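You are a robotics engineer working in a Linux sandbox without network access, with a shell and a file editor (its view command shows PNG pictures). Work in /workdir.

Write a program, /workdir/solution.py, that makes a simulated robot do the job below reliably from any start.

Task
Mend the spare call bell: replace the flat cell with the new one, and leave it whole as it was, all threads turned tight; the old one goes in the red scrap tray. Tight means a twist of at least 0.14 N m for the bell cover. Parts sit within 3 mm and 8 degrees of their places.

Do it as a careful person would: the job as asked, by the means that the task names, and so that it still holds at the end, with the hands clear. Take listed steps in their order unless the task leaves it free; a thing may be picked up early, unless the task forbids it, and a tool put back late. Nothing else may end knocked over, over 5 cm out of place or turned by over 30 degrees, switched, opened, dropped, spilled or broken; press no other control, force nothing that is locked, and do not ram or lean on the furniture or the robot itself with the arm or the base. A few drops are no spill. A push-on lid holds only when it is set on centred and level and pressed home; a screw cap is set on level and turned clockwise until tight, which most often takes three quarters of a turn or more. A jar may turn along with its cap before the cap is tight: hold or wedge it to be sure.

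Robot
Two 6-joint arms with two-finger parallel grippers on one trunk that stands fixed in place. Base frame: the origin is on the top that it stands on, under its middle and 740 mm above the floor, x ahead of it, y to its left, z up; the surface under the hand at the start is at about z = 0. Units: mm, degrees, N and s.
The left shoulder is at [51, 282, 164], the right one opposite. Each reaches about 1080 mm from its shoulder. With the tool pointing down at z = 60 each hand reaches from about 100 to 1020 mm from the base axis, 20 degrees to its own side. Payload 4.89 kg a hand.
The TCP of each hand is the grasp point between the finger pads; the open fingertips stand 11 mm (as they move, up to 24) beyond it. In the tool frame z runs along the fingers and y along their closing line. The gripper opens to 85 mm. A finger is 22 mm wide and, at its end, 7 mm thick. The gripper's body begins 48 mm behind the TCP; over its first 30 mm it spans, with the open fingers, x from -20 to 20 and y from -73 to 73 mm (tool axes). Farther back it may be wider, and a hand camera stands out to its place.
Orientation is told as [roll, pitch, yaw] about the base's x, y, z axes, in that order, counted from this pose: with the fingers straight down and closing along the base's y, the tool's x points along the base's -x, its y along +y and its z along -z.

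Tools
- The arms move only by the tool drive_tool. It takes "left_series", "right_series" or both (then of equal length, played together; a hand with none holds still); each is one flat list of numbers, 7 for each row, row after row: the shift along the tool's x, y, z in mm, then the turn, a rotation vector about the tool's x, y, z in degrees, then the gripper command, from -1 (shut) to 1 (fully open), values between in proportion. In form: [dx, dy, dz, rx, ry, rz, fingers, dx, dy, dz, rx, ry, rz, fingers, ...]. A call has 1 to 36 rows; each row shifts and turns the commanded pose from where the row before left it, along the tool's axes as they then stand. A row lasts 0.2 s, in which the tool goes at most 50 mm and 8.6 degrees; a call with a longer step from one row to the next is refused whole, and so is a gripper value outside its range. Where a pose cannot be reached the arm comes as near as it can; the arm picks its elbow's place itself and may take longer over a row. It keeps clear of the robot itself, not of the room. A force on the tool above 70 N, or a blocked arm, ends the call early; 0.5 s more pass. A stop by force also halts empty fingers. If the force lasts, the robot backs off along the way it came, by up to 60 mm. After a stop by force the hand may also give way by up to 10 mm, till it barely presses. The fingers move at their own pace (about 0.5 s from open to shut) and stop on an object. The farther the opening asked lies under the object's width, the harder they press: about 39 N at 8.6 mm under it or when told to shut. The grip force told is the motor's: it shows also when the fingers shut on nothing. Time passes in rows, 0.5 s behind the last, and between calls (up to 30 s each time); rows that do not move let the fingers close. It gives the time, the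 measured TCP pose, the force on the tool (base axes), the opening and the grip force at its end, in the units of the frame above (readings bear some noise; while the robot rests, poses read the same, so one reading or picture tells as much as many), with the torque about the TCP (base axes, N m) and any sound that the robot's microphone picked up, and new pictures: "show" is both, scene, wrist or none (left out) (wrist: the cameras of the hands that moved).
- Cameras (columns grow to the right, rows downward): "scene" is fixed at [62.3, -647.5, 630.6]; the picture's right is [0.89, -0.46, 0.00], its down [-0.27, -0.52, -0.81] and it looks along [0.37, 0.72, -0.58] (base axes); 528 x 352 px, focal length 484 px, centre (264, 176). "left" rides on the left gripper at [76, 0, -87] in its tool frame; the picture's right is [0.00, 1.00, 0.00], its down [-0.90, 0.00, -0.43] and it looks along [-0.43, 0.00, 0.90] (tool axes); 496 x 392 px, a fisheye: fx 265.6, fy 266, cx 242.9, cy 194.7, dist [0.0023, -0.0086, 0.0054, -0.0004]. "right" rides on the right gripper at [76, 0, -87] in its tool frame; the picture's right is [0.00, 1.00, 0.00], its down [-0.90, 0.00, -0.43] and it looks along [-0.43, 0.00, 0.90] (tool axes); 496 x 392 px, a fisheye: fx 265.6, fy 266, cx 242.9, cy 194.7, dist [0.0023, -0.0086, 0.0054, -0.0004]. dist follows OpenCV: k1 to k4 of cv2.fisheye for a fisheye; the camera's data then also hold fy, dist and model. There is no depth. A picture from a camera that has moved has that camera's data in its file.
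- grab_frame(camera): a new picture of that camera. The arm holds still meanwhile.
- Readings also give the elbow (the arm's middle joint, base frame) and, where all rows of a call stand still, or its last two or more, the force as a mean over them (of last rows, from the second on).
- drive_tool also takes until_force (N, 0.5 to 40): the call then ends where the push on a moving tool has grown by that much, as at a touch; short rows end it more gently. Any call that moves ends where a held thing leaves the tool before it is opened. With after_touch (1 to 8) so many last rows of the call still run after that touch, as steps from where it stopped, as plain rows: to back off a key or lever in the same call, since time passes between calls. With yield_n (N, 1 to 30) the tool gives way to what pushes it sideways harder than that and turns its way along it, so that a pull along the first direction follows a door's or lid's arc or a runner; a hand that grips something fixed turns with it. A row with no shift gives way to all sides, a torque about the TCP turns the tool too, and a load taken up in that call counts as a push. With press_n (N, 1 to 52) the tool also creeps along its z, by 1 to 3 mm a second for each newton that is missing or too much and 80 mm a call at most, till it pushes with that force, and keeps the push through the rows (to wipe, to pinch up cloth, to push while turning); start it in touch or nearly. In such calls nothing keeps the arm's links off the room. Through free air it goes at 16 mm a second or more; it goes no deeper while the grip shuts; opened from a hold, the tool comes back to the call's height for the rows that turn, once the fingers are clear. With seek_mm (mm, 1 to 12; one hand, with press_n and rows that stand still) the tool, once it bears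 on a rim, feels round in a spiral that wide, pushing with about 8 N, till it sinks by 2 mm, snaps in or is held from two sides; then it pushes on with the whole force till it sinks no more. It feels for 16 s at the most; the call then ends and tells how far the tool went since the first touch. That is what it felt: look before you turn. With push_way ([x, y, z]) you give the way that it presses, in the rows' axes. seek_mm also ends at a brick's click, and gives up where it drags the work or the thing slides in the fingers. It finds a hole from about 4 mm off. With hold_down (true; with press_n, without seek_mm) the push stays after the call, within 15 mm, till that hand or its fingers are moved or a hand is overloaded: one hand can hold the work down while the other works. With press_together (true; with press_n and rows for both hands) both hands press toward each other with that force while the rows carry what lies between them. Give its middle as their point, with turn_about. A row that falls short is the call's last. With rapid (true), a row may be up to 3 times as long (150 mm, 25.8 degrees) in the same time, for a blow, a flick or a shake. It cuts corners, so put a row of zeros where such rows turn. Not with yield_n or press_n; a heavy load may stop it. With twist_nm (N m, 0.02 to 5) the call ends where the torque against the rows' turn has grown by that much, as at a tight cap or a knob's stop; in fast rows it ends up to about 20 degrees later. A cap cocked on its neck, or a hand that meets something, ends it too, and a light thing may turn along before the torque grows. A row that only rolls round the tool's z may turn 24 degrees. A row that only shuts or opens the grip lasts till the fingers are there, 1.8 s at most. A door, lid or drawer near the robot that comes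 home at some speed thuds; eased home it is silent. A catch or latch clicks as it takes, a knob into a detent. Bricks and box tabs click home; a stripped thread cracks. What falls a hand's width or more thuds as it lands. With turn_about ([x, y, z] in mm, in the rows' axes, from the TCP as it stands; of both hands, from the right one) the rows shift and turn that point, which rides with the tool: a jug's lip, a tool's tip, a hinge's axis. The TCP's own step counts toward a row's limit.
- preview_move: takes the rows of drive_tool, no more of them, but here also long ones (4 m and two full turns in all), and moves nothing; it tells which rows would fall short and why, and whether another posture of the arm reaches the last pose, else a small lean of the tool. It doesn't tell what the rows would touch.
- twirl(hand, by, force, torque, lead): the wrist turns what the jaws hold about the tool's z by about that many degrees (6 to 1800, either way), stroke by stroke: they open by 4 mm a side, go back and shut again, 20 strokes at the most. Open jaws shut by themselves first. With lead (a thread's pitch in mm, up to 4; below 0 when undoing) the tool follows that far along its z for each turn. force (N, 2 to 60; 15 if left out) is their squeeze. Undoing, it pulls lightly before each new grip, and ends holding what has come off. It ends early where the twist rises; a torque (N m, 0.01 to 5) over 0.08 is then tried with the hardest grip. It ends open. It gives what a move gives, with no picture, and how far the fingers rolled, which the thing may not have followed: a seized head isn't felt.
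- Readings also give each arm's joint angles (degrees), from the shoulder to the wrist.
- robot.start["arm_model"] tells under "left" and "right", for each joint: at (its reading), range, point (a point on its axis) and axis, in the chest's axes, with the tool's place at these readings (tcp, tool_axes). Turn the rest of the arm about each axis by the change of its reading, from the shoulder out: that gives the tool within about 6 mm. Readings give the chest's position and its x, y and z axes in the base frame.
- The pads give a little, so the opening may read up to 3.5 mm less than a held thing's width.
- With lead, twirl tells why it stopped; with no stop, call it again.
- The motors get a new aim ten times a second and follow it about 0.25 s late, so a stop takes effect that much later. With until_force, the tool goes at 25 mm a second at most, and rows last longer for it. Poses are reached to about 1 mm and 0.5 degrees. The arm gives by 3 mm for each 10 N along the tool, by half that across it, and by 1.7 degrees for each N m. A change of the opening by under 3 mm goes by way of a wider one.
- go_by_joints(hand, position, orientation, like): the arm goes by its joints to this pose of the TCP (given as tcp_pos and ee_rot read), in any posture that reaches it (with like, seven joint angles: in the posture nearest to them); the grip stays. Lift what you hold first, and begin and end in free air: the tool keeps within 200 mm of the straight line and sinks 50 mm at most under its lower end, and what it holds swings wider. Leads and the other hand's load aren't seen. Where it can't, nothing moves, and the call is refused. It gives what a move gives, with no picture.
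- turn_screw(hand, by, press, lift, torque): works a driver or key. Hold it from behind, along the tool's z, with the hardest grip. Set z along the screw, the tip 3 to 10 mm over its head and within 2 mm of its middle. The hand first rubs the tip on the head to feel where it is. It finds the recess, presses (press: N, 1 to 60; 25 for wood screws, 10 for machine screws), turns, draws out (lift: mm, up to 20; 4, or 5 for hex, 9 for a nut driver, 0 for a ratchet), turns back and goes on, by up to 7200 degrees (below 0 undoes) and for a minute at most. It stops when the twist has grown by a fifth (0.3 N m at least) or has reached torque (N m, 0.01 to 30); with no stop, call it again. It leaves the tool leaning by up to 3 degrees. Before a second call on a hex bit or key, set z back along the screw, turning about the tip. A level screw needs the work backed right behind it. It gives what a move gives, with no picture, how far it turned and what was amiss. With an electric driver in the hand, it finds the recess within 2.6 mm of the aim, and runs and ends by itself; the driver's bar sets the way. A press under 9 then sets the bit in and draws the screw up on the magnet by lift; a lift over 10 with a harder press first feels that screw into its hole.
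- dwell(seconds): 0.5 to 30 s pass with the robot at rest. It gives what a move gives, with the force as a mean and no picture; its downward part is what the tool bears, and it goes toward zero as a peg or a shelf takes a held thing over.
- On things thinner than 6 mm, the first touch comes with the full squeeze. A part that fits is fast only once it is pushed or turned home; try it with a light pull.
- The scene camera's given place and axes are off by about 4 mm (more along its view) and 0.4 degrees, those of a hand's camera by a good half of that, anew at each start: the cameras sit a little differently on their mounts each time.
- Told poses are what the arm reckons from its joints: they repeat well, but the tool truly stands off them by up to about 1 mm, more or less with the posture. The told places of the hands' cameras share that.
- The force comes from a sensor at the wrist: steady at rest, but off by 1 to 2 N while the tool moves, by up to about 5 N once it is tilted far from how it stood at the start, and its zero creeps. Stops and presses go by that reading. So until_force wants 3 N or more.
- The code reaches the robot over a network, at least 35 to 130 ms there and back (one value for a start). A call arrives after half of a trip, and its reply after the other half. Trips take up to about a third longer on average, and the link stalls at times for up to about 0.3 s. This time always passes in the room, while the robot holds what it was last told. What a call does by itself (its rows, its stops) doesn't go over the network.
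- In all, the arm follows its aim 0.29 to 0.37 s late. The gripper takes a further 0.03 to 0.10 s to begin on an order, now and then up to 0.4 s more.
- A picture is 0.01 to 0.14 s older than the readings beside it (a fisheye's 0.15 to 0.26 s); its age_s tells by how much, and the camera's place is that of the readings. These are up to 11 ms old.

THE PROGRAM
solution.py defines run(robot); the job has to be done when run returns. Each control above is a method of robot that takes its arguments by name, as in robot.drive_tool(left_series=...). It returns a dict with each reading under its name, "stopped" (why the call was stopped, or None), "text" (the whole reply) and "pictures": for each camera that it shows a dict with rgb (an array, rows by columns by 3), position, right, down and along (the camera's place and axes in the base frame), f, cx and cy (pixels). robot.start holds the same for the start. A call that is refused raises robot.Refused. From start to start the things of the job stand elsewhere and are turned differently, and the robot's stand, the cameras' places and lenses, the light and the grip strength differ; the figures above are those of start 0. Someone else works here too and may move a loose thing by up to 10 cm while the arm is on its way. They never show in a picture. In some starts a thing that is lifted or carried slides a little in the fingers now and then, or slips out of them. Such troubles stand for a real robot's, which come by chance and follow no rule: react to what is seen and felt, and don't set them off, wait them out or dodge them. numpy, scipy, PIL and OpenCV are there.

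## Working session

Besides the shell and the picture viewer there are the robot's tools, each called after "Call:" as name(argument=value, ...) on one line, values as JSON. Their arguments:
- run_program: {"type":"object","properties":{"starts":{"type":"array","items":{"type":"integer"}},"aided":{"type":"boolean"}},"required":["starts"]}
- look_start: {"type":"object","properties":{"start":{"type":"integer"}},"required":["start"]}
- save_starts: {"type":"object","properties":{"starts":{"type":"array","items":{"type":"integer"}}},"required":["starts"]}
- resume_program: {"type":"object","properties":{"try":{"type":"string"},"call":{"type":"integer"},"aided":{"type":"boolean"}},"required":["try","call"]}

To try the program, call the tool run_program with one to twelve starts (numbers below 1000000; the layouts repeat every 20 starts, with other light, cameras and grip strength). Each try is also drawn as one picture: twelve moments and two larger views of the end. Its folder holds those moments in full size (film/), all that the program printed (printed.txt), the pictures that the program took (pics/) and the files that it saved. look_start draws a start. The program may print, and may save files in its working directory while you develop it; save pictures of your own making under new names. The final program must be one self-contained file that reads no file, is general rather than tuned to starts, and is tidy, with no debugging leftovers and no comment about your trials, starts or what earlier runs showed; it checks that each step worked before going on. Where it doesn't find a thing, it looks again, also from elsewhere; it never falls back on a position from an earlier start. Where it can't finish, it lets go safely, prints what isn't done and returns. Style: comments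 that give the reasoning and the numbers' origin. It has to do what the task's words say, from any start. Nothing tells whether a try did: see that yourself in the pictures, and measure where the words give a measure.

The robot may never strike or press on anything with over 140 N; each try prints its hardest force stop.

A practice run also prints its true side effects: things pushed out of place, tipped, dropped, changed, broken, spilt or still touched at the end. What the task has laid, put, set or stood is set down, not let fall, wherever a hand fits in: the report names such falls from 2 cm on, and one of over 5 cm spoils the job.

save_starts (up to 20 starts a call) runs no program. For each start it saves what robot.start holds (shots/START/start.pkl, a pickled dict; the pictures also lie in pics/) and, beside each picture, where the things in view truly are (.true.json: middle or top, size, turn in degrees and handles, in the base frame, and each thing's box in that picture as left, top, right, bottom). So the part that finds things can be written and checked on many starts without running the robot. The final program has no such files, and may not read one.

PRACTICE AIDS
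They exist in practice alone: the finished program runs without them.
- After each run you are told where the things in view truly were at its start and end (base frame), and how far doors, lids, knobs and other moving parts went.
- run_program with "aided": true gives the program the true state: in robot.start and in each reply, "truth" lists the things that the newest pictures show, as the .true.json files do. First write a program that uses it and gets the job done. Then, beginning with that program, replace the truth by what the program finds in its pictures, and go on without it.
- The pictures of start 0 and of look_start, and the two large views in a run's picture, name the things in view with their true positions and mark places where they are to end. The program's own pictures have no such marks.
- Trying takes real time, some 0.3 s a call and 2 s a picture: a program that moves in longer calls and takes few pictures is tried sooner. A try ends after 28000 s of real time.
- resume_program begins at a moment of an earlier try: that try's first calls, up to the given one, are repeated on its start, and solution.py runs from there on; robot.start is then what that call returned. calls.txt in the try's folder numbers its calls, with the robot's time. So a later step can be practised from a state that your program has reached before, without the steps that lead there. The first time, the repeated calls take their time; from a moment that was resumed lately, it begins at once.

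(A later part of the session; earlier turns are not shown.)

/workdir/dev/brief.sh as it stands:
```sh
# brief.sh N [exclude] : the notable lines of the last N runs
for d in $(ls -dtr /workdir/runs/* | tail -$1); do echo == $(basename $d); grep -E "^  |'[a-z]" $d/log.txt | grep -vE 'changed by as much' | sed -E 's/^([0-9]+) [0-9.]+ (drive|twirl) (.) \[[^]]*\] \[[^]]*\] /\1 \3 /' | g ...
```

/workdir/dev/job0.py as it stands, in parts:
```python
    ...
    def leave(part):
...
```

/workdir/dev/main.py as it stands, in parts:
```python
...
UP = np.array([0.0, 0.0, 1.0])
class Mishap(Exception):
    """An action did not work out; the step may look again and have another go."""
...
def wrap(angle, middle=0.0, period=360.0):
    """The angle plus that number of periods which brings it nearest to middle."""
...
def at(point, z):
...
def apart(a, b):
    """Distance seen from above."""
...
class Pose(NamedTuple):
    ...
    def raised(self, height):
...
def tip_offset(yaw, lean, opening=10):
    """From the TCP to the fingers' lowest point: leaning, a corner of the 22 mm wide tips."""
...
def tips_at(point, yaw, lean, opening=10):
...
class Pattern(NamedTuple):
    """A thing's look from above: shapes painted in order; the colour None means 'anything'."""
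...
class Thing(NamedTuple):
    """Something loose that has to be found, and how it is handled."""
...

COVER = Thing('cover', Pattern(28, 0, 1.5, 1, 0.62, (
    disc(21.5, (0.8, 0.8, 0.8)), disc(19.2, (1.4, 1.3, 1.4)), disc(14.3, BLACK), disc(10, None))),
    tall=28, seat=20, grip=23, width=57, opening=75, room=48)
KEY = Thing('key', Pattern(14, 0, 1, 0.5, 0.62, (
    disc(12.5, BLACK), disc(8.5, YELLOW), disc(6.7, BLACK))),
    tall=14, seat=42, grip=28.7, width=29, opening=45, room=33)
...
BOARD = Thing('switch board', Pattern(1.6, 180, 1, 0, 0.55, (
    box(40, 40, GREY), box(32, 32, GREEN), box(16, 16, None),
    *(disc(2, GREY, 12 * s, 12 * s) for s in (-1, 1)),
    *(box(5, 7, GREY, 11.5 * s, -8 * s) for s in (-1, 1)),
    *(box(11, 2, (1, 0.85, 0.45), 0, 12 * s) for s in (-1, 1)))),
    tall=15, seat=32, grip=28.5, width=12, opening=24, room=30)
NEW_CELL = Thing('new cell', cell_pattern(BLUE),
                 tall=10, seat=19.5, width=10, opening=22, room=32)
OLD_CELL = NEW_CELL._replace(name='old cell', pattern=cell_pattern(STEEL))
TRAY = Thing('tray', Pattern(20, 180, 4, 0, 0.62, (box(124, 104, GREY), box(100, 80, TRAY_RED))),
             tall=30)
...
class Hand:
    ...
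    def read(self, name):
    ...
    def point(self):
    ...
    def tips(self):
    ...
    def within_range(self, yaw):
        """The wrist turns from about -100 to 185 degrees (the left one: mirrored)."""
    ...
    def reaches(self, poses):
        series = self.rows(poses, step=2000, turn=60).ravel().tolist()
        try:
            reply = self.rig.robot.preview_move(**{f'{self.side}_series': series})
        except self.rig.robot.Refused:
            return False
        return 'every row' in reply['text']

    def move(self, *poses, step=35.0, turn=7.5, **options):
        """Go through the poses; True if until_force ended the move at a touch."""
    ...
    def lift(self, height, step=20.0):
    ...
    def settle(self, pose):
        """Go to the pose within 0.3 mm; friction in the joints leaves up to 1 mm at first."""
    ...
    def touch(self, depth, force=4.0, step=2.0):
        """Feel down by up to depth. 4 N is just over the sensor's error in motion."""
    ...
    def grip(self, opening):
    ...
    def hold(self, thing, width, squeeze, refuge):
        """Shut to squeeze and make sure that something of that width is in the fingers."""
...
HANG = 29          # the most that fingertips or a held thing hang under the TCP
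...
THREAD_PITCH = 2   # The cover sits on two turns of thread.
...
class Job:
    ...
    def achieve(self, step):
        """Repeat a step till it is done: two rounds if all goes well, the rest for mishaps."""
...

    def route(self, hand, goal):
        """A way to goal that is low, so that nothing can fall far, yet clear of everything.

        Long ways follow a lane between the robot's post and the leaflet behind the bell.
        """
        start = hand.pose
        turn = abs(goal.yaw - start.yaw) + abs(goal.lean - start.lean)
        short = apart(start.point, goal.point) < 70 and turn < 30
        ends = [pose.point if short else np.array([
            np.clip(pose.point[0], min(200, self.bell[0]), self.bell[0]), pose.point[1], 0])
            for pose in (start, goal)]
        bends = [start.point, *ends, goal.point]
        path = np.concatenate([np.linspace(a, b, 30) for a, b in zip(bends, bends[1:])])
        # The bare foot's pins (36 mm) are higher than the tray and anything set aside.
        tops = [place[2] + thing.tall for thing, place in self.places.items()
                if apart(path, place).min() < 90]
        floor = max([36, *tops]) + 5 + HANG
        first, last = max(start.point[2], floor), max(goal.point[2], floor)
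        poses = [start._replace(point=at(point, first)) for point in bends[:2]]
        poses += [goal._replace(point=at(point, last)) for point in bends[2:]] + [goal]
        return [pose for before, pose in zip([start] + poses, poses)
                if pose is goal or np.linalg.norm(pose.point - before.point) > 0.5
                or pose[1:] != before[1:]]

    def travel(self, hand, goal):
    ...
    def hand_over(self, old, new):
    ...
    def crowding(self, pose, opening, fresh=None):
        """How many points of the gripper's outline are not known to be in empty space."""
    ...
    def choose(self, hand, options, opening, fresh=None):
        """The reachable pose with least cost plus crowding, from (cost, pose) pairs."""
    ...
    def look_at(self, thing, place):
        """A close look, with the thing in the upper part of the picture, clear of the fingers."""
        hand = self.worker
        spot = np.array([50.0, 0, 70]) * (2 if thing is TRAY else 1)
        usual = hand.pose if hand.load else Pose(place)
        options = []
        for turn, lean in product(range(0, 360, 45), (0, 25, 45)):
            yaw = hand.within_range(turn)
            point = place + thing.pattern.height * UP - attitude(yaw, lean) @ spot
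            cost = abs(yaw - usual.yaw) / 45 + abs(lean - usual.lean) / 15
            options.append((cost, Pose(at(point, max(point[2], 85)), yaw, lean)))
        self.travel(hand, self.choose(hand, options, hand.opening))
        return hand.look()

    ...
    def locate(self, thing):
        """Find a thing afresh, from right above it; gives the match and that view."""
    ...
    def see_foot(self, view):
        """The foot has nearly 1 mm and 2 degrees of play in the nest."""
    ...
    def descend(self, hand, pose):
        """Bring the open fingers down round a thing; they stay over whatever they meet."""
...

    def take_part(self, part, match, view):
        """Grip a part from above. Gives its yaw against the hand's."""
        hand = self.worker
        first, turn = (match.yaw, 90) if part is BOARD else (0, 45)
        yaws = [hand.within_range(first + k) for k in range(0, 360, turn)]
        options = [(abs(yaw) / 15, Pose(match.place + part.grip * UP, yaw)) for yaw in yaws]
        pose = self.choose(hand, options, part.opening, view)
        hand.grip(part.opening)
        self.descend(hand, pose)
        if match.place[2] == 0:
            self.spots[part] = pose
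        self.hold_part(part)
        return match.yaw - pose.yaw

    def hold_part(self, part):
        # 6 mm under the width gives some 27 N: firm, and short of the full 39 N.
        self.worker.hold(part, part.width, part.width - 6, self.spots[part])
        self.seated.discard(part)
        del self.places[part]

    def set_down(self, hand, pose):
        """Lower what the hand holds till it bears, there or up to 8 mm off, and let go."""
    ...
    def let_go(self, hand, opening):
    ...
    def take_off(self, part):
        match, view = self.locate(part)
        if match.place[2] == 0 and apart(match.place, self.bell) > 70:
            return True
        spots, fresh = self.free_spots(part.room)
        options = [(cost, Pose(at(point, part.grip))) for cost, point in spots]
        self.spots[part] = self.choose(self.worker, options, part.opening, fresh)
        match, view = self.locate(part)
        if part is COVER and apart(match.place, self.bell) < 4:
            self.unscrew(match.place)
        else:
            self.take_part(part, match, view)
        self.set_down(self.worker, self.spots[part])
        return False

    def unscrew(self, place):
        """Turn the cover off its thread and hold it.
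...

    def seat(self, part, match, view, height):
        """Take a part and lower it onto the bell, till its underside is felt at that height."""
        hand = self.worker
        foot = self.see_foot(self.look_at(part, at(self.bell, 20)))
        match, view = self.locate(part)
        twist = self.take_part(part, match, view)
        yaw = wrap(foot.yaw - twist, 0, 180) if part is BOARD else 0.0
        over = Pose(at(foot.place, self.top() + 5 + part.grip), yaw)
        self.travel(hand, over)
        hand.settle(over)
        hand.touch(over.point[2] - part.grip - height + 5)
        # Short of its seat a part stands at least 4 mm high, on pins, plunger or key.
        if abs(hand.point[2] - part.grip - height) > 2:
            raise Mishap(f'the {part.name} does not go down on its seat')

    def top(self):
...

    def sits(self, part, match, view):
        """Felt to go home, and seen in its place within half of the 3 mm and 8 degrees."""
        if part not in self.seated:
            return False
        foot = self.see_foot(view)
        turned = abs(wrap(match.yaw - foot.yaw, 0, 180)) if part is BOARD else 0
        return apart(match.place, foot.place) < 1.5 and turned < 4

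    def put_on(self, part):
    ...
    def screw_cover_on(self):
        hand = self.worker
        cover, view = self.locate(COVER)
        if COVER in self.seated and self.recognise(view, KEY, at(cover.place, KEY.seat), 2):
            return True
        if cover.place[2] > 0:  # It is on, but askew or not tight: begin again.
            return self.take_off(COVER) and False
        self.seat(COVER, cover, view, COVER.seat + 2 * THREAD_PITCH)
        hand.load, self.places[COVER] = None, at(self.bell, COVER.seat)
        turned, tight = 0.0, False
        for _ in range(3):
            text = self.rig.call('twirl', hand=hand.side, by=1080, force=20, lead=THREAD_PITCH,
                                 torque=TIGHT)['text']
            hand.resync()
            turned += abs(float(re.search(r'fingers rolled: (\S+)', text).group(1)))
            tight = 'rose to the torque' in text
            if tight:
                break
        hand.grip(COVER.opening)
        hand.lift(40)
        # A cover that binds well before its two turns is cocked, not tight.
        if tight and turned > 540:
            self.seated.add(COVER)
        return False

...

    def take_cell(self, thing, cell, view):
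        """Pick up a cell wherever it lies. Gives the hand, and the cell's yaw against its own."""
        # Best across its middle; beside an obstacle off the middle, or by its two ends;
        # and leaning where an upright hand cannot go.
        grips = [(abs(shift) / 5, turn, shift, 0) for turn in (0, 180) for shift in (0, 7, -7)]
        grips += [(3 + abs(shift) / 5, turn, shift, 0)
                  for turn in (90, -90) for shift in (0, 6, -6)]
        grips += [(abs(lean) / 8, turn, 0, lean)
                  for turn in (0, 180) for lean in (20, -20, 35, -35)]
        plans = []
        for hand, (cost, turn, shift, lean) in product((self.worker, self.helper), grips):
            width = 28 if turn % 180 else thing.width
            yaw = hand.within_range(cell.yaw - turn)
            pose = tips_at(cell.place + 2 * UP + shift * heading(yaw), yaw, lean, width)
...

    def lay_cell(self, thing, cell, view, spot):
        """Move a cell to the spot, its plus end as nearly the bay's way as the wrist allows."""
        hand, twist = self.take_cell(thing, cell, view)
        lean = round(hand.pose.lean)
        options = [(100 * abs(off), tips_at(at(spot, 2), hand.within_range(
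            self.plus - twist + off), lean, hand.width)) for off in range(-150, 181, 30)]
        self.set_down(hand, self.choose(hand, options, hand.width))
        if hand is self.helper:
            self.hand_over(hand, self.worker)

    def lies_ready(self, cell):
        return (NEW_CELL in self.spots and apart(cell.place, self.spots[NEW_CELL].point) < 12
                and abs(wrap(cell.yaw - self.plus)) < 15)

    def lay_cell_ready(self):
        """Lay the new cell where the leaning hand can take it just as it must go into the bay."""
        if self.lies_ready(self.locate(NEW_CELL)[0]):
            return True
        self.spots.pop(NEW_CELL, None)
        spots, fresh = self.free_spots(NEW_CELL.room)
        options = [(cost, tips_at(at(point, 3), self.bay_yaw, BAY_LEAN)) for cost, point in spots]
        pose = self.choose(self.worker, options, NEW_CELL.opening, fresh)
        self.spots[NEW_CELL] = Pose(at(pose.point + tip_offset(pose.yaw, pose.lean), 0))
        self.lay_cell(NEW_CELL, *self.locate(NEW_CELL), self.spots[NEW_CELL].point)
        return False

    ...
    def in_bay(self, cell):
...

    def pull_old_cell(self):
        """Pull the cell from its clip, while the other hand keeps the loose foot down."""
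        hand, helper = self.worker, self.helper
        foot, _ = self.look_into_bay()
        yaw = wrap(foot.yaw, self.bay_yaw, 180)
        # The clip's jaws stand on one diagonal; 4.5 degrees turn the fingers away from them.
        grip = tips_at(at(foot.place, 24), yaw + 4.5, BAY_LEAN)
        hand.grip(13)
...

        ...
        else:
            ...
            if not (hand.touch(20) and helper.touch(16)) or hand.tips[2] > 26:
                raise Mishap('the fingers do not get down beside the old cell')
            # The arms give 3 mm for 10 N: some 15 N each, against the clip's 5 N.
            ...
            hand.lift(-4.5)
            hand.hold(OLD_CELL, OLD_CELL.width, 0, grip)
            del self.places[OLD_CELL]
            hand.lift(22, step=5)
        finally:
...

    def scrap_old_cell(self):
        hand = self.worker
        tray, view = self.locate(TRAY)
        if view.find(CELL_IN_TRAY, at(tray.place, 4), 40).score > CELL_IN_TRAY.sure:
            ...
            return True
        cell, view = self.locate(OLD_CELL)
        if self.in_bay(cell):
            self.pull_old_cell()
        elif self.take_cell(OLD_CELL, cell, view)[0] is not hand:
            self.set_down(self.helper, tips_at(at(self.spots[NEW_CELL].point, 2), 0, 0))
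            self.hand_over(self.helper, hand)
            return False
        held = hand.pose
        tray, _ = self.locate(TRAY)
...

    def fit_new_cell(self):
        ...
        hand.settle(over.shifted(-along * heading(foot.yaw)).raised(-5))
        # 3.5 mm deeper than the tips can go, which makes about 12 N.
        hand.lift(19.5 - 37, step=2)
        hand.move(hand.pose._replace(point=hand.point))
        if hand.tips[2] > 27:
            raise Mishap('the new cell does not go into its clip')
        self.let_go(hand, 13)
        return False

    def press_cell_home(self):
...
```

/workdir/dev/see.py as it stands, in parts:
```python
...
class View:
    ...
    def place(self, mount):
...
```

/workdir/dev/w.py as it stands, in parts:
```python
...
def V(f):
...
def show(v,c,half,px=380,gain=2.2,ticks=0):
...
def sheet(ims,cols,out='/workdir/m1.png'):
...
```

```bash
cd /workdir && cp dev/main.py dev/main_v1.py && python3 - <<'EOF'
p='/workdir/dev/main.py'; s=open(p).read()
def rep(a,b):
    global s
    assert s.count(a)==1,(s.count(a),a)
    s=s.replace(a,b)
rep("COVER = Thing('cover', Pattern(28, 0, 1.5, 1, 0.62, (","COVER = Thing('cover', Pattern(28, 0, 1.5, 1, 0.56, (")
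a=s.index("    def take_part(self"); b=s.index("    def hold_part(self")
s=s[:a]+'''    def take_part(self, part, match, view, goal, turn=0.0):
        """Grip a part from above, in a way that also leaves room at the goal.

        Gives the hand's pose at the goal, where the part is to be turned by just that much.
        """
        hand = self.worker
        first, step = (match.yaw, 90) if part is BOARD else (0, 45)
        end = Pose(goal + part.grip * UP)
        options = [(abs(yaw + turn) / 15 + self.crowding(end._replace(yaw=yaw + turn), part.opening),
                    Pose(match.place + part.grip * UP, yaw))
                   for yaw in hand.within_range(first + np.arange(0, 360, step))]
        pose = self.choose(hand, options, part.opening, view)
        hand.grip(part.opening)
        self.descend(hand, pose)
        if match.place[2] == 0:
            self.spots[part] = pose
        self.hold_part(part)
        return end._replace(yaw=pose.yaw + turn)

'''+s[b:]
rep('''        self.spots[part] = self.choose(self.worker, options, part.opening, fresh)
        match, view = self.locate(part)
        if part is COVER and apart(match.place, self.bell) < 4:
            self.unscrew(match.place)
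        else:
            self.take_part(part, match, view)
        self.set_down(self.worker, self.spots[part])
''','''        spot = self.spots[part] = self.choose(self.worker, options, part.opening, fresh)
        match, view = self.locate(part)
        if part is COVER and apart(match.place, self.bell) < 4:
            self.unscrew(match.place)
        else:
            spot = self.take_part(part, match, view, at(spot.point, 0))
        self.set_down(self.worker, spot)
''')
a=s.index("    def seat(self"); b=s.index("    def sits(self")
s=s[:a]+'''    def seat(self, part, height):
        """Take a part and lower it onto the bell, till its underside is felt at that height."""
        hand = self.worker
        foot = self.see_foot(self.look_at(part, at(self.bell, 20)))
        match, view = self.locate(part)
        turn = wrap(foot.yaw - match.yaw, 0, 180) if part is BOARD else 0.0
        home = self.take_part(part, match, view, at(foot.place, height), turn)
        gap = self.top(self.bell[None], 30) + 5 - height
        self.travel(hand, home.raised(gap))
        hand.settle(home.raised(gap))
        hand.touch(gap + 5)
        # Short of its seat a part stands at least 4 mm high, on pins, plunger or key.
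        if abs(hand.point[2] - home.point[2]) > 2:
            raise Mishap(f'the {part.name} does not go down on its seat')

'''+s[b:]
rep('''        # The bare foot's pins (36 mm) are higher than the tray and anything set aside.
        tops = [place[2] + thing.tall for thing, place in self.places.items()
                if apart(path, place).min() < 90]
        floor = max([36, *tops]) + 5 + HANG
''','''        floor = self.top(path, 90) + 5 + HANG
''')
rep('''    def route(self, hand, goal):''','''    def top(self, points, reach):
        """The height of the tallest thing within reach of these points.

        The bare foot's pins (36 mm) are higher than the tray and anything set aside.
        """
        return max([36] + [place[2] + thing.tall for thing, place in self.places.items()
                           if apart(points, place).min() < reach])

    def route(self, hand, goal):''')
rep('''        match, view = self.locate(part)
        if self.sits(part, match, view):
            return True
        self.seat(part, match, view, part.seat)
''','''        if self.sits(part):
            return True
        self.seat(part, part.seat)
''')
rep('''    def sits(self, part, match, view):''','''    def sits(self, part):''')
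rep('''            return False
        foot = self.see_foot(view)
        turned =''','''            return False
        match, view = self.locate(part)
        foot = self.see_foot(view)
        turned =''')
rep('''            return self.take_off(COVER) and False
        self.seat(COVER, cover, view, COVER.seat + 2 * THREAD_PITCH)
''','''            self.achieve(lambda: self.take_off(COVER))
        self.achieve(lambda: self.put_on(KEY))  # A cover that went wrong may have upset it.
        self.seat(COVER, COVER.seat + 2 * THREAD_PITCH)
''')
rep('''        """Pick up a cell wherever it lies. Gives the hand, and the cell's yaw against its own."""
''','''        """Pick up a cell wherever it lies. Gives the hand, and the cell's yaw against its own."""
        if self.in_bay(cell):
            self.pull_cell(thing)
            return self.worker, cell.yaw - self.bay_yaw
''')
rep("    def pull_old_cell(self):\n        \"\"\"Pull the cell from its clip","    def pull_cell(self, thing):\n        \"\"\"Pull a cell from the clip")
rep("        # The clip's jaws stand on one diagonal; 4.5 degrees turn the fingers away from them.","        # The board's two pins stand on one diagonal; 4.5 degrees turn the fingers clear of them.")
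rep("raise Mishap('the fingers do not get down beside the old cell')","raise Mishap(f'the fingers do not get down beside the {thing.name}')")
rep('''            hand.hold(OLD_CELL, OLD_CELL.width, 0, grip)
            del self.places[OLD_CELL]
''','''            hand.hold(thing, thing.width, 0, grip)
            del self.places[thing]
''')
rep('''        cell, view = self.locate(OLD_CELL)
        if self.in_bay(cell):
            self.pull_old_cell()
        elif self.take_cell(OLD_CELL, cell, view)[0] is not hand:
            self.set_down(self.helper, tips_at(at(self.spots[NEW_CELL].point, 2), 0, 0))
            self.hand_over(self.helper, hand)
            return False
''','''        taker, twist = self.take_cell(OLD_CELL, *self.locate(OLD_CELL))
        if taker is not hand:  # It strayed out of the worker's reach: bring it back first.
            self.lay_cell(taker, twist, self.spots[OLD_CELL].point)
            return False
''')
rep('''    def lay_cell(self, thing, cell, view, spot):
        """Move a cell to the spot, its plus end as nearly the bay's way as the wrist allows."""
        hand, twist = self.take_cell(thing, cell, view)
''','''    def lay_cell(self, hand, twist, spot):
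        """Lay the held cell down, its plus end as nearly the bay's way as the wrist allows."""
''')
rep('''        self.spots[NEW_CELL] = Pose(at(pose.point + tip_offset(pose.yaw, pose.lean), 0))
        self.lay_cell(NEW_CELL, *self.locate(NEW_CELL), self.spots[NEW_CELL].point)
''','''        self.spots[NEW_CELL] = Pose(at(pose.point + tip_offset(pose.yaw, pose.lean), 0))
        self.lay_cell(*self.take_cell(NEW_CELL, *self.locate(NEW_CELL)), self.spots[NEW_CELL].point)
''')
rep('''        # 3.5 mm deeper than the tips can go, which makes about 12 N.
        hand.lift(19.5 - 37, step=2)
        hand.move(hand.pose._replace(point=hand.point))
        if hand.tips[2] > 27:
            raise Mishap('the new cell does not go into its clip')
        self.let_go(hand, 13)
        return False
''','''        # Only lay it on the clip's jaws, 3 to 5 mm short of home: any deeper, the fingers
        # would wedge between the board's pins and lift the foot as they leave.
        hand.touch(12, step=1)
        if hand.tips[2] > 30:
            raise Mishap('the new cell does not go between the contacts')
        self.let_go(hand, 16)
        return False
''')
open(p,'w').write(s)
EOF
grep -n "spots\[OLD_CELL\]\|def lay_cell_ready" -A12 dev/main.py | head -60
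```

```text
946:    def lay_cell_ready(self):
947-        """Lay the new cell where the leaning hand can take it just as it must go into the bay."""
948-        if self.lies_ready(self.locate(NEW_CELL)[0]):
949-            return True
950-        self.spots.pop(NEW_CELL, None)
951-        spots, fresh = self.free_spots(NEW_CELL.room)
952-        options = [(cost, tips_at(at(point, 3), self.bay_yaw, BAY_LEAN)) for cost, point in spots]
953-        pose = self.choose(self.worker, options, NEW_CELL.opening, fresh)
954-        self.spots[NEW_CELL] = Pose(at(pose.point + tip_offset(pose.yaw, pose.lean), 0))
955-        self.lay_cell(*self.take_cell(NEW_CELL, *self.locate(NEW_CELL)), self.spots[NEW_CELL].point)
956-        return False
957-
958-    def look_into_bay(self):
--
1013:            self.lay_cell(taker, twist, self.spots[OLD_CELL].point)
1014-            return False
1015-        held = hand.pose
1016-        tray, _ = self.locate(TRAY)
1017-        # Along the tray's length, with the cell as level as the arm can manage there.
1018-        options = [(abs(lean - held.lean) / 5 + abs(yaw - held.yaw) / 45,
1019-                    tips_at(at(tray.place, 6), yaw, lean))
1020-                   for yaw in hand.within_range(tray.yaw + np.array([0, 180]))
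1021-                   for lean in (45, 35, 25, 15, 0)]
1022-        self.travel(hand, self.choose(hand, options, hand.width).raised(12))
1023-        if not hand.touch(20) or hand.tips[2] > 14:
1024-            raise Mishap('the old cell does not get to the floor of the tray')
1025-        self.let_go(hand, 15)
```

```bash
cd /workdir && python3 - <<'EOF'
p='/workdir/dev/main.py'; s=open(p).read()
def rep(a,b):
    global s
    assert s.count(a)==1,(s.count(a),a)
    s=s.replace(a,b)
rep('''        taker, twist = self.take_cell(OLD_CELL, *self.locate(OLD_CELL))
        if taker is not hand:  # It strayed out of the worker's reach: bring it back first.
            self.lay_cell(taker, twist, self.spots[OLD_CELL].point)
            return False
        held = hand.pose
        tray, _ = self.locate(TRAY)
''','''        hand, _ = self.take_cell(OLD_CELL)
        held = hand.pose
        if hand is self.worker:
            tray, _ = self.locate(TRAY)
''')
rep('''    def scrap_old_cell(self):
        hand = self.worker
''','''    def scrap_old_cell(self):
''')
rep('''        self.let_go(hand, 15)
        return False
''','''        self.let_go(hand, 15)
        if hand is self.helper:
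            self.hand_over(hand, self.worker)
        return False
''')
rep('''    def take_cell(self, thing, cell, view):
        """Pick up a cell wherever it lies. Gives the hand, and the cell's yaw against its own."""
''','''    def take_cell(self, thing):
        """Pick up a cell wherever it lies. Gives the hand, and the cell's yaw against its own."""
        cell, view = self.locate(thing)
''')
a=s.index("    def lay_cell(self"); b=s.index("    def lies_ready(self")
s=s[:a]+s[b:]
rep('''        self.spots[NEW_CELL] = Pose(at(pose.point + tip_offset(pose.yaw, pose.lean), 0))
        self.lay_cell(*self.take_cell(NEW_CELL, *self.locate(NEW_CELL)), self.spots[NEW_CELL].point)
        return False
''','''        spot = at(pose.point + tip_offset(pose.yaw, pose.lean), 2)
        self.spots[NEW_CELL] = Pose(spot)
        hand, twist = self.take_cell(NEW_CELL)
        # Where the wrist cannot turn it all the way, the next round does the rest.
        options = [(100 * abs(off), tips_at(spot, hand.within_range(self.plus - twist + off),
                                            round(hand.pose.lean), hand.width))
                   for off in range(-150, 181, 30)]
        self.set_down(hand, self.choose(hand, options, hand.width))
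        if hand is self.helper:
            self.hand_over(hand, self.worker)
        return False
''')
rep('''        options = [(abs(yaw + turn) / 15 + self.crowding(end._replace(yaw=yaw + turn), part.opening),
                    Pose(match.place + part.grip * UP, yaw))
                   for yaw in hand.within_range(first + np.arange(0, 360, step))]
''','''        options = []
        for yaw in hand.within_range(first + np.arange(0, 360, step)):
            cost = abs(yaw + turn) / 15 + self.crowding(end._replace(yaw=yaw + turn), part.opening)
            options.append((cost, Pose(match.place + part.grip * UP, yaw)))
''')
open(p,'w').write(s)
EOF
awk 'length>100{print FILENAME": "FNR}' dev/main.py; cat dev/main.py dev/hook.py > solution.py; python3 -c "import ast;ast.parse(open('solution.py').read())"
```

```text
(no output)
```

Call:
run_program(starts=[41,52], aided=true)

```text
start 41: the program ran to its end; ended at 566 s after 374 calls; force stops 0; side effects: none; picture: runs/025_start41/film.png
truly, at the start (base frame, mm): bell key middle [255.0, -100.0, 49.0], turned -90.0 degrees; new cell middle [389.0, -158.0, 5.0], turned 157.0 degrees; bell cover middle [255.0, -100.0, 34.0], turned -90.0 degrees; red scrap tray top [235.0, 100.0, 4.0], turned -90.0 degrees; bell leaflet middle [556.0, -163.0, 133.0], turned -91.0 degrees; cell rest middle [235.0, -260.0, 5.0], turned -90.0 degrees; scrap tray middle [235.0, 100.0, 15.0], turned -90.0 degrees; bell foot middle [255.0, -100.0, 24.0], turned -90.0 degrees
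truly, at the end (base frame, mm): switch board middle [156.0, -172.0, 7.0], turned -87.0 degrees; bell key middle [114.0, -132.0, 7.0], turned -90.0 degrees; new cell middle [256.0, -100.0, 25.0], turned -90.0 degrees; bell cover middle [176.0, -4.0, 14.0], turned -90.0 degrees; flat cell middle [235.0, 107.0, 9.0], turned -90.0 degrees; red scrap tray top [237.0, 97.0, 4.0], turned -90.0 degrees; cell rest middle [235.0, -260.0, 5.0], turned -90.0 degrees; bell leaflet middle [556.0, -163.0, 133.0], turned -91.0 degrees
mishap 287 the fingers missed the switch board
mishap 310 the left hand cannot reach the place
mishap 322 the left hand cannot reach the place
mishap 334 the left hand cannot reach the place
mishap 346 the left hand cannot reach the place
mishap 358 the left hand cannot reach the place
mishap 370 the left hand cannot reach the place
mishap 372 the left hand cannot reach the place
Could not put the switch board back: the left hand cannot reach the place.
Not done: put the switch board back; put the key back; screw the cover tight.

start 52: the program ran to its end; ended at 320 s after 168 calls; force stops 0; side effects: none; picture: runs/025_start52/film.png
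truly, at the start (base frame, mm): bell key middle [305.0, -50.0, 49.0], turned -90.0 degrees; new cell middle [316.0, -109.0, 9.0], turned -172.0 degrees; bell cover middle [305.0, -50.0, 34.0], turned -90.0 degrees; red scrap tray top [285.0, 150.0, 4.0], turned -90.0 degrees; bell leaflet middle [551.0, -88.0, 133.0], turned -83.0 degrees; scrap tray middle [285.0, 150.0, 15.0], turned -90.0 degrees; cell rest middle [285.0, -210.0, 5.0], turned -90.0 degrees; bell foot middle [305.0, -50.0, 24.0], turned -90.0 degrees
truly, at the end (base frame, mm): bell key middle [305.0, -50.0, 49.0], turned -90.0 degrees; new cell middle [330.0, -108.0, 7.0], turned -175.0 degrees; bell cover middle [305.0, -50.0, 34.0], turned -90.0 degrees; red scrap tray top [285.0, 150.0, 4.0], turned -90.0 degrees
mishap 46 the fingers missed the new cell
mishap 65 the fingers missed the new cell
mishap 84 the fingers missed the new cell
mishap 104 the fingers missed the new cell
mishap 123 the fingers missed the new cell
mishap 142 the fingers missed the new cell
mishap 162 the fingers missed the new cell
mishap 164 the fingers missed the new cell
Could not lay the new cell ready: the fingers missed the new cell.
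Not done: lay the new cell ready; take the cover off; take the key off; take the switch board off; put the old cell in the tray; fit the new cell; put the switch board back; put the key back; screw the cover tight.
```

```bash
cd /workdir; bash dev/brief.sh 2 | awk '/== 025_start41/{f=1} f' | sed -n 1,130p | cut -c1-150
```

```text
== 025_start41
  == find the bell
  bell left [255.7, -99.8, 0.0] 270.0 [3.6, 0.7, 4.2, 0.2, -0.1, 0.1] [390.8, -157.3, 0.0] [234.2, 96.1, 0.0]
  == lay the new cell ready
    no left [306.0, -157.3, 85.0] -180.0 45
    no left [330.8, -217.3, 85.0] -135.0 45
    no left [330.8, -97.3, 85.0] 135.0 45
  see new cell 0.9 [390.1, -157.4, 0.0] 157.78
  chose [159.7, -90.2, 28.1] 90.0 45 crowd 0
    no left [305.3, -157.4, 85.0] -180.0 45
    no left [330.1, -217.4, 85.0] -135.0 45
    no left [330.1, -97.4, 85.0] 135.0 45
  see new cell 0.9 [390.5, -157.5, 0.0] 156.44
  chose [159.7, -99.8, 26.5] 90.0 0 crowd 16
  touch l new cell tips [160.9, -98.7, 2.1] tcp 26.6
  == lay the new cell ready
    T new cell [160.0, -100.0, 5.0] -90.0 8
  see new cell 0.9 [160.4, -99.3, 0.0] -89.78
  == take the cover off
  see cover 0.68 [255.6, -99.8, 20.0] 0.0
    no left [155.7, -175.8, 23.0] 0.0 0.0
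    no left [175.7, -191.8, 23.0] 0.0 0.0
    no left [131.7, -167.8, 23.0] 0.0 0.0
    no left [151.7, -203.8, 23.0] 0.0 0.0
  chose [175.7, -3.8, 23.0] 0.0 0.0 crowd 1
  see cover 0.71 [255.8, -99.6, 20.0] 0.0
    T bell cover [256.0, -100.0, 54.0] 0.0 0
  touch l cover tips [176.6, -4.0, 2.8] tcp 22.6
  == take the cover off
    T bell cover [176.0, -4.0, 14.0] -90.0 0
  see cover 0.82 [176.6, -3.6, 0.0] 0.0
  == take the key off
  see key 0.85 [256.0, -99.6, 42.0] 0.0
    no left [163.7, -159.8, 28.7] 0.0 0.0
    no left [155.7, -183.8, 28.7] 0.0 0.0
    no left [135.7, -151.8, 28.7] 0.0 0.0
    no left [183.7, -187.8, 28.7] 0.0 0.0
    no left [167.7, -207.8, 28.7] 0.0 0.0
  chose [115.7, -131.8, 28.7] 0.0 0.0 crowd 0
  see key 0.85 [256.5, -99.4, 42.0] 0.0
  chose [256.5, -99.4, 70.7] 0.0 0.0 crowd 4
  touch l key tips [115.2, -131.4, 5.6] tcp 29.3
  == take the key off
    T bell key [114.0, -132.0, 7.0] -90.0 0
  see key 0.84 [114.9, -131.4, 0.0] 0.0
  == take the switch board off
  see switch board 0.76 [256.0, -99.7, 32.0] 91.11
  chose [215.7, -191.8, 28.5] 0.0 0.0 crowd 0
  see switch board 0.75 [256.1, -99.5, 32.0] -88.89
  chose [256.1, -99.5, 60.5] 1.11 0.0 crowd 10
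  touch l switch board tips [215.4, -192.2, 3.8] tcp 28.3
  == take the switch board off
    T switch board [215.0, -192.0, 7.0] -89.0 0
  see switch board 0.87 [215.3, -192.2, 0.0] 91.11
  == put the old cell in the tray
  see tray 0.83 [236.3, 99.4, 0.0] -90.22
  see old cell 0.89 [256.5, -99.8, 19.5] -92.0
  see foot 0.89 [255.9, -99.8, 0.0] 270.0
    no right [255.9, -105.2, 37.6] 90.0 -40
    no right [255.9, -103.1, 37.9] 90.0 -35
  touch l None tips [256.5, -99.5, 23.2] tcp 48.3
  touch r None tips [255.3, -99.9, 19.8] tcp 43.7
210 l F [0.0, -1.4, -0.9] w 10.0 21.7 ['heard: pop']
    no left [236.3, 269.1, 85.0] 90.0 45
    no left [236.3, 249.2, 104.6] 90.0 25
    T flat cell [236.0, 209.0, 137.0] -94.0 45
  see tray 0.78 [235.8, 108.4, 0.0] -90.22
    no left [235.8, 117.9, 31.1] 89.78 45
    no left [235.8, 113.4, 32.4] 89.78 35
  chose [235.8, 108.8, 32.9] 89.78 25 crowd 16
  touch l old cell tips [236.0, 108.3, 6.8] tcp 33.7
  == put the old cell in the tray
    T flat cell [235.0, 107.0, 9.0] -90.0 11
    T scrap tray [237.0, 97.0, 15.0] -90.0 0
  see tray 0.8 [237.5, 96.1, 0.0] -90.67
  == fit the new cell
  see new cell 0.91 [160.5, -99.1, 0.0] -90.22
  see foot 0.89 [255.9, -100.0, 0.0] 270.0
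  see new cell 0.87 [160.3, -99.7, 0.0] -90.67
  touch l None tips [160.4, -99.1, -0.2] tcp 24.6
    T new cell [256.0, -100.0, 45.0] -90.0 18
  touch l new cell tips [256.0, -99.8, 26.3] tcp 51.4
  == fit the new cell
    T new cell [256.0, -100.0, 29.0] -90.0 18
  see new cell 0.89 [257.3, -99.8, 19.5] -89.33
  see foot 0.89 [256.1, -99.8, 0.0] 270.0
  touch l None tips [256.1, -99.3, 28.8] tcp 53.8
  == fit the new cell
    T new cell [256.0, -100.0, 25.0] -90.0 15
  see new cell 0.9 [256.4, -99.8, 19.5] -89.33
  see foot 0.89 [256.5, -99.8, 0.0] 270.0
  == put the switch board back
  see foot 0.89 [256.5, -99.6, 0.0] 270.0
  see switch board 0.87 [215.6, -191.9, 0.0] -88.44
  chose [215.6, -191.9, 28.5] 1.56 0.0 crowd 6
  MISHAP the fingers missed the switch board
  == put the switch board back
    T switch board [156.0, -172.0, 7.0] -87.0 0
  see foot 0.89 [256.5, -99.6, 0.0] 270.0
  see switch board NONE (0.2399531900882721, array([ 181.19652134, -171.67246831,    0.        ]))
  see switch board 0.86 [156.8, -172.3, 0.0] -87.11
    no left [156.8, -172.3, 28.5] 2.89 0.0
    no left [156.8, -172.3, 28.5] -87.11 0.0
    no left [156.8, -172.3, 28.5] 92.89 0.0
    no left [156.8, -172.3, 28.5] -177.11 0.0
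  MISHAP the left hand cannot reach the place
  == put the switch board back
  see foot 0.89 [256.3, -100.0, 0.0] 270.0
  see switch board 0.87 [156.8, -172.3, 0.0] -87.11
    no left [156.8, -172.3, 28.5] 2.89 0.0
    no left [156.8, -172.3, 28.5] -87.11 0.0
    no left [156.8, -172.3, 28.5] 92.89 0.0
    no left [156.8, -172.3, 28.5] -177.11 0.0
  MISHAP the left hand cannot reach the place
  == put the switch board back
  see foot 0.89 [256.3, -99.8, 0.0] 270.0
  see switch board 0.87 [156.9, -172.4, 0.0] -87.11
    no left [156.9, -172.4, 28.5] 2.89 0.0
    no left [156.9, -172.4, 28.5] -87.11 0.0
    no left [156.9, -172.4, 28.5] 92.89 0.0
    no left [156.9, -172.4, 28.5] -177.11 0.0
  MISHAP the left hand cannot reach the place
  == put the switch board back
  see foot 0.89 [256.5, -99.6, 0.0] 270.0
  see switch board 0.87 [156.8, -172.3, 0.0] -87.11
    no left [156.8, -172.3, 28.5] 2.89 0.0
    no left [156.8, -172.3, 28.5] -87.11 0.0
    no left [156.8, -172.3, 28.5] 92.89 0.0
    no left [156.8, -172.3, 28.5] -177.11 0.0
  MISHAP the left hand cannot reach the place
```

```bash
cd /workdir && awk '/heard: pop/{f=1} f' runs/025_start41/log.txt | head -32 | cut -c1-130; echo; grep -B12 -A6 "MISHAP the fingers missed" runs/025_start41/log.txt | cut -c1-130
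```

```text
210 344.6 drive l [255.6, -89.6, 65.7] [-0.3, 44.9, 94.5] F [0.0, -1.4, -0.9] w 10.0 21.7 ['heard: pop']
211 346.6 drive r [256.2, -103.2, 43.6] [0.0, -35.0, 100.0] F [0.7, -0.7, -0.3] w 60.5 0.2 []
212 350.5 drive r [245.2, -299.5, 379.7] [-0.1, -0.1, 90.1] F [0.5, 0.2, -0.5] w 60.5 0.1 []
213 354.1 drive r [379.1, -450.1, 380.1] [0.0, -0.1, 0.0] F [0.0, 0.5, -0.2] w 60.5 0.0 []
    no left [236.3, 269.1, 85.0] 90.0 45
    no left [236.3, 249.2, 104.6] 90.0 25
217 358.5 drive l [236.1, 199.8, 160.2] [-0.1, 0.0, 89.9] F [0.2, -0.1, 0.0] w 10.0 21.3 []
218 359.4 drive l [236.2, 199.7, 160.3] [-0.1, 0.0, 89.9] F [0.1, 0.2, -0.3] w 10.0 22.6 []
    T flat cell [236.0, 209.0, 137.0] -94.0 45
  see tray 0.78 [235.8, 108.4, 0.0] -90.22
    no left [235.8, 117.9, 31.1] 89.78 45
    no left [235.8, 113.4, 32.4] 89.78 35
  chose [235.8, 108.8, 32.9] 89.78 25 crowd 16
222 362.5 drive l [235.8, 108.4, 44.9] [0.3, 25.1, 90.0] F [0.3, -0.7, -0.1] w 10.0 21.8 []
223 364.7 drive l [236.0, 108.7, 33.7] [0.4, 25.1, 90.0] F [-0.2, -0.6, 0.5] w 10.0 21.3 ["stopped in row 8 (left hand): the force
  touch l old cell tips [236.0, 108.3, 6.8] tcp 33.7
224 366.3 drive l [235.9, 108.7, 33.6] [-0.1, 25.3, 89.8] F [0.1, -0.4, -0.3] w 15.2 0.1 []
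225 367.5 drive l [235.8, 108.8, 58.7] [-0.4, 24.9, 89.7] F [0.6, -0.2, -0.3] w 15.2 0.1 []
  == put the old cell in the tray
227 372.6 drive l [335.2, 108.3, 160.5] [0.1, -0.3, 0.0] F [-0.2, 0.1, -0.4] w 15.2 0.1 []
228 373.5 drive l [335.1, 108.2, 160.5] [0.1, -0.3, 0.0] F [0.0, 0.2, -0.4] w 15.2 0.0 []
    T flat cell [235.0, 107.0, 9.0] -90.0 11
    T scrap tray [237.0, 97.0, 15.0] -90.0 0
  see tray 0.8 [237.5, 96.1, 0.0] -90.67
  == fit the new cell
230 377.2 drive l [210.3, -98.9, 84.5] [-0.1, -0.1, 0.0] F [0.1, 0.5, -0.1] w 15.2 0.1 []
231 378.2 drive l [210.4, -98.9, 84.6] [-0.1, -0.1, 0.0] F [0.1, 0.1, -0.1] w 15.2 0.0 []
  see new cell 0.91 [160.5, -99.1, 0.0] -90.22
232 380.0 drive l [210.3, -98.9, 84.5] [-0.1, -0.1, 0.0] F [-0.2, 0.2, -0.3] w 56.0 0.1 []
233 384.0 drive l [255.4, -89.9, 77.5] [0.2, 45.0, 90.2] F [-0.1, -1.8, -0.7] w 56.0 0.0 []
234 384.9 drive l [255.4, -89.9, 77.6] [0.2, 45.0, 90.2] F [0.0, -1.6, -0.6] w 56.0 0.0 []
  see foot 0.89 [255.9, -100.0, 0.0] 270.0

277 449.3 drive l [264.7, -192.3, 85.5] [0.0, 0.0, -0.2] F [0.0, 0.2, -0.3] w 0.0 16.6 []
  see switch board 0.87 [215.6, -191.9, 0.0] -88.44
  chose [215.6, -191.9, 28.5] 1.56 0.0 crowd 6
279 450.9 drive l [264.7, -192.3, 85.4] [0.0, 0.0, -0.2] F [0.0, 0.3, -0.3] w 24.0 0.1 []
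280 452.4 drive l [215.4, -191.9, 52.8] [0.1, -0.1, 1.7] F [-0.1, 0.0, -0.1] w 24.0 0.1 []
281 454.6 drive l [215.7, -192.1, 27.6] [0.1, -0.1, 1.6] F [-0.1, 0.1, 0.0] w 24.0 0.0 []
282 455.5 drive l [215.9, -192.2, 28.0] [0.0, -0.1, 1.6] F [0.4, -0.1, -0.3] w 24.0 0.1 []
283 456.5 drive l [215.9, -192.2, 27.9] [0.1, -0.1, 1.6] F [0.4, 0.0, -0.1] w 24.0 0.1 []
284 457.4 drive l [214.9, -191.9, 29.0] [0.0, -0.1, 1.6] F [0.4, 0.0, 0.0] w 24.0 0.1 []
285 458.4 drive l [215.1, -192.1, 28.8] [0.1, -0.1, 1.6] F [0.2, 0.1, -0.3] w 24.0 0.0 []
286 459.4 drive l [216.3, -191.7, 27.9] [0.1, -0.1, 1.6] F [0.3, 0.1, -0.2] w 24.0 0.0 []
287 460.5 drive l [216.2, -191.7, 27.9] [0.1, -0.1, 1.6] F [0.2, 0.5, -0.2] w 6.0 0.1 []
  MISHAP the fingers missed the switch board
288 462.1 drive l [216.2, -191.8, 27.9] [0.1, -0.1, 1.6] F [0.2, 0.5, -0.4] w 12.0 0.1 []
289 463.3 drive l [215.9, -191.4, 52.9] [0.1, -0.1, 1.6] F [0.0, 0.2, -0.5] w 12.0 0.0 []
  == put the switch board back
291 466.2 drive l [305.3, -99.7, 91.7] [-0.2, -0.2, 0.2] F [-0.6, 0.0, -0.5] w 12.0 0.0 []
292 467.1 drive l [305.2, -99.7, 91.8] [-0.2, -0.2, 0.2] F [-0.6, -0.1, -0.3] w 12.0 0.0 []
    T switch board [156.0, -172.0, 7.0] -87.0 0
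```

```bash
cd /workdir && sed -n 27,100p runs/025_start52/log.txt | cut -c1-140; ls runs/025_start52 | head -30 | tr '\n' ' '
```

```text
26 56.5 drive l [299.9, -49.6, 84.3] [-0.1, 0.0, 0.0] F [-0.1, 0.1, 0.4] w 85.2 0.0 []
27 57.5 drive l [299.9, -49.6, 84.3] [-0.1, 0.0, 0.0] F [-0.1, -0.2, 0.4] w 85.2 0.1 []
28 60.8 drive l [300.2, -49.6, 86.0] [-0.1, -0.1, 89.9] F [-0.2, -0.1, -0.4] w 85.2 0.1 []
29 61.8 drive l [300.2, -49.5, 86.0] [-0.1, -0.1, 89.8] F [0.0, -0.1, -0.5] w 85.2 0.1 []
  bell left [304.8, -49.9, 0.0] 270.0 [-0.3, 1.1, 1.8, 0.1, -0.2, 0.1] [317.9, -110.3, 0.0] [284.0, 149.3, 0.0]
  == lay the new cell ready
    no left [282.5, -75.0, 85.0] 135.0 0
32 81.4 drive l [282.9, -146.2, 85.5] [0.1, -0.5, -134.7] F [0.3, 0.0, -0.1] w 85.2 0.0 []
33 82.5 drive l [282.8, -146.2, 85.3] [0.1, -0.5, -134.7] F [0.2, -0.5, 0.2] w 85.2 0.2 []
  see new cell 0.82 [316.3, -109.1, 0.0] -171.11
34 87.8 drive l [284.5, -50.6, 260.8] [0.1, -0.2, -0.2] F [-0.2, 0.4, -0.4] w 85.2 0.0 []
35 88.9 drive l [284.5, -50.6, 260.7] [0.1, -0.2, -0.3] F [-0.1, 0.2, -0.4] w 85.2 0.1 []
  chose [208.8, -40.3, 28.1] 90.0 45 crowd 0
    no left [280.9, -73.8, 85.0] 135.0 0
39 94.1 drive l [281.4, -144.3, 84.4] [-0.1, 0.2, -134.7] F [0.2, -0.4, 0.2] w 85.2 0.0 []
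40 95.1 drive l [281.3, -144.2, 84.4] [-0.1, 0.2, -134.7] F [0.1, -0.2, -0.1] w 85.2 0.1 []
  see new cell 0.84 [316.2, -109.0, 0.0] -171.11
42 97.2 drive l [281.3, -144.2, 84.4] [-0.1, 0.2, -134.7] F [-0.1, -0.1, 0.0] w 40.0 0.1 []
43 101.0 drive l [316.0, -109.4, 51.4] [0.0, 0.0, -81.1] F [-0.3, -0.4, 0.0] w 40.0 0.1 []
44 103.0 drive l [315.7, -109.5, 34.1] [0.1, 0.0, -81.1] F [-0.7, -0.3, 1.2] w 40.0 0.1 ["stopped in row 7 (left hand): the force on the too
  touch l None tips [315.7, -109.5, 11.5] tcp 34.1
45 104.0 drive l [315.8, -109.3, 35.4] [0.0, -0.1, -81.1] F [0.1, 0.4, -0.2] w 40.0 0.1 []
46 105.3 drive l [316.0, -109.1, 35.8] [0.0, 0.0, -81.1] F [0.5, -0.1, 2.1] w 20.0 0.4 []
  MISHAP the fingers missed the new cell
47 106.5 drive l [315.8, -109.1, 35.5] [0.1, 0.0, -81.1] F [-0.8, 0.3, 2.4] w 26.0 0.1 []
48 107.7 drive l [315.8, -109.1, 59.5] [0.0, 0.0, -81.1] F [0.2, -0.1, -0.6] w 26.0 0.0 []
  == lay the new cell ready
    no left [280.9, -73.6, 85.0] 135.0 0
51 111.6 drive l [280.9, -144.1, 84.5] [0.1, -0.2, -135.0] F [0.0, -0.1, -0.1] w 26.0 0.0 []
52 112.6 drive l [280.9, -144.1, 84.5] [0.1, -0.2, -134.9] F [0.2, -0.1, 0.0] w 26.0 0.0 []
    T new cell [320.0, -108.0, 8.0] -169.0 18
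  see new cell 0.82 [319.8, -108.6, 0.0] -168.44
53 118.0 drive l [285.4, -49.6, 260.1] [0.0, 0.0, -0.4] F [0.0, -0.2, -0.7] w 26.0 0.0 []
54 119.0 drive l [285.3, -49.6, 260.0] [0.0, 0.0, -0.4] F [0.1, -0.3, -0.6] w 26.0 0.0 []
  chose [208.8, -40.3, 28.1] 90.0 45 crowd 0
    no left [284.4, -73.2, 85.0] 135.0 0
58 124.3 drive l [284.3, -144.3, 86.1] [0.0, 0.1, -134.7] F [-0.1, 0.1, 0.0] w 26.0 0.1 []
59 125.4 drive l [284.5, -144.1, 85.9] [0.0, 0.1, -134.7] F [-0.3, 0.0, -0.1] w 26.0 0.0 []
  see new cell 0.82 [319.4, -108.5, 0.0] -168.0
61 126.9 drive l [284.5, -144.2, 86.0] [0.0, 0.1, -134.7] F [-0.3, 0.0, -0.1] w 22.0 0.0 []
62 133.1 drive l [319.9, -108.8, 52.2] [0.0, -0.1, 11.7] F [0.2, 0.2, 0.5] w 22.0 0.0 []
63 134.8 drive l [319.9, -109.3, 41.4] [0.0, -0.1, 11.7] F [-0.4, 0.0, 0.8] w 22.4 0.4 ["stopped in row 5 (left hand): the force on the tool
  touch l None tips [319.9, -109.3, 17.1] tcp 41.4
64 135.8 drive l [320.1, -109.2, 42.7] [0.0, -0.1, 11.7] F [-0.2, -0.3, -0.2] w 22.0 0.0 []
65 137.0 drive l [320.1, -109.2, 42.7] [0.0, -0.1, 11.7] F [-0.2, -0.2, -0.1] w 2.4 0.1 []
  MISHAP the fingers missed the new cell
66 138.2 drive l [320.1, -109.2, 42.6] [0.0, -0.1, 11.7] F [-0.1, -0.2, -0.4] w 8.8 0.1 []
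67 139.4 drive l [319.8, -109.0, 67.7] [-0.1, -0.1, 11.7] F [0.0, 0.1, -0.4] w 8.8 0.1 []
  == lay the new cell ready
    no left [284.0, -73.1, 85.0] 135.0 0
70 145.7 drive l [284.0, -143.2, 85.0] [-0.1, -0.1, -135.1] F [-0.2, -0.2, 0.2] w 8.8 0.0 []
71 146.7 drive l [283.8, -143.2, 85.1] [-0.1, -0.1, -135.1] F [-0.1, -0.3, 0.0] w 8.8 0.0 []
  see new cell 0.82 [319.4, -108.7, 0.0] -167.56
72 152.4 drive l [284.5, -49.5, 260.1] [0.0, 0.0, 0.3] F [-0.1, 0.0, -0.3] w 8.8 0.1 []
73 153.4 drive l [284.5, -49.6, 260.0] [0.0, 0.0, 0.2] F [0.1, 0.2, -0.1] w 8.8 0.0 []
  chose [212.8, -44.3, 28.1] 90.0 45 crowd 0
    no left [284.1, -73.3, 85.0] 135.0 0
77 158.9 drive l [284.0, -144.3, 85.8] [-0.2, -0.1, -135.0] F [-0.2, -0.5, -0.1] w 8.8 0.1 []
78 159.9 drive l [283.9, -144.3, 85.8] [-0.2, -0.1, -134.9] F [0.0, -0.6, -0.1] w 8.8 0.0 []
  see new cell 0.83 [319.6, -108.4, 0.0] -168.44
80 162.1 drive l [283.8, -144.3, 85.8] [0.3, 0.1, -134.9] F [-0.5, 0.0, -0.2] w 40.0 0.0 []
81 165.9 drive l [320.8, -114.8, 50.9] [0.2, -0.1, -78.5] F [0.2, -0.1, 0.0] w 39.6 0.1 []
82 168.0 drive l [320.6, -114.8, 34.4] [0.3, 0.0, -78.5] F [-0.3, -0.4, 1.7] w 39.6 0.0 ["stopped in row 7 (left hand): the force on the too
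  touch l None tips [320.6, -114.8, 11.8] tcp 34.4
83 169.0 drive l [320.9, -114.5, 35.2] [-0.3, -0.2, -78.5] F [0.2, -0.4, 0.0] w 39.6 0.0 []
84 170.2 drive l [320.7, -114.5, 35.1] [-0.2, -0.1, -78.5] F [0.0, -0.4, 0.1] w 19.6 0.1 []
  MISHAP the fingers missed the new cell
85 171.9 drive l [320.7, -114.5, 35.0] [-0.2, -0.1, -78.5] F [0.0, -0.3, -0.2] w 26.0 0.0 []
86 173.1 drive l [320.7, -114.9, 60.3] [-0.2, -0.2, -78.5] F [0.0, -0.2, -0.3] w 26.0 0.2 []
  == lay the new cell ready
    no left [284.2, -73.1, 85.0] 135.0 0
89 177.0 drive l [284.5, -143.9, 84.8] [-0.1, -0.1, -135.1] F [0.2, 0.0, 0.2] w 25.6 0.1 []
90 178.0 drive l [284.5, -143.7, 84.8] [-0.1, -0.1, -135.0] F [0.1, -0.1, 0.0] w 25.6 0.0 []
    T new cell [324.0, -107.0, 7.0] -171.0 15
004_survey.pkl 006_survey.pkl 009_survey.pkl 011_survey.pkl 013_overview.pkl 015_overview.pkl 017_overview.pkl 019_find_bell.pkl 021_find_bell.pkl 023_find_bell.pkl 025_find_bell.pkl 027_find_bell.pkl 029_find_bell.pkl 033_new.pkl 035_overview.pkl 040_new.pkl 052_new.pkl 054_overview.pkl 059_new.pkl 071_new.pkl 073_overview.pkl 078_new.pkl 090_new.pkl 092_overview.pkl 098_new.pkl 110_new.pkl 112_overview.pkl 117_new.pkl 129_new.pkl 131_overview.pkl 
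```

```bash
cd /workdir && python3 - <<'EOF'
import sys; sys.path.insert(0,'dev')
from w import *
ims=[]
for f in ('019_find_bell','021_find_bell','023_find_bell','033_new','052_new','129_new'):
    v=V('runs/025_start52/%s.pkl'%f); ims.append(show(v,[316,-105,6],40,px=400,ticks=10)); print(v.T.get('new cell'))
sheet(ims,3)
import cv2
v=V('runs/025_start52/033_new.pkl'); cv2.imwrite('m2.png',cv2.resize(v.picture['rgb'][:260,100:400,::-1],None,fx=3,fy=3,interpolation=cv2.INTER_CUBIC))
EOF
```

```text
{'name': 'new cell', 'centre': [316.0, -109.0, 9.0], 'size': [28.0, 10.0, 10.0], 'yaw': -172.0, 'tilt': 17, 'foot_top_z': [0.0, 18.0]}
{'name': 'new cell', 'centre': [316.0, -109.0, 9.0], 'size': [28.0, 10.0, 10.0], 'yaw': -172.0, 'tilt': 17, 'foot_top_z': [0.0, 18.0]}
{'name': 'new cell', 'centre': [316.0, -109.0, 9.0], 'size': [28.0, 10.0, 10.0], 'yaw': -172.0, 'tilt': 17, 'foot_top_z': [0.0, 18.0]}
{'name': 'new cell', 'centre': [316.0, -109.0, 9.0], 'size': [28.0, 10.0, 10.0], 'yaw': -172.0, 'tilt': 17, 'foot_top_z': [0.0, 18.0]}
{'name': 'new cell', 'centre': [320.0, -108.0, 8.0], 'size': [28.0, 10.0, 10.0], 'yaw': -169.0, 'tilt': 18, 'foot_top_z': [-1.0, 18.0]}
{'name': 'new cell', 'centre': [324.0, -107.0, 7.0], 'size': [28.0, 10.0, 10.0], 'yaw': -171.0, 'tilt': 15, 'foot_top_z': [-1.0, 15.0]}
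```

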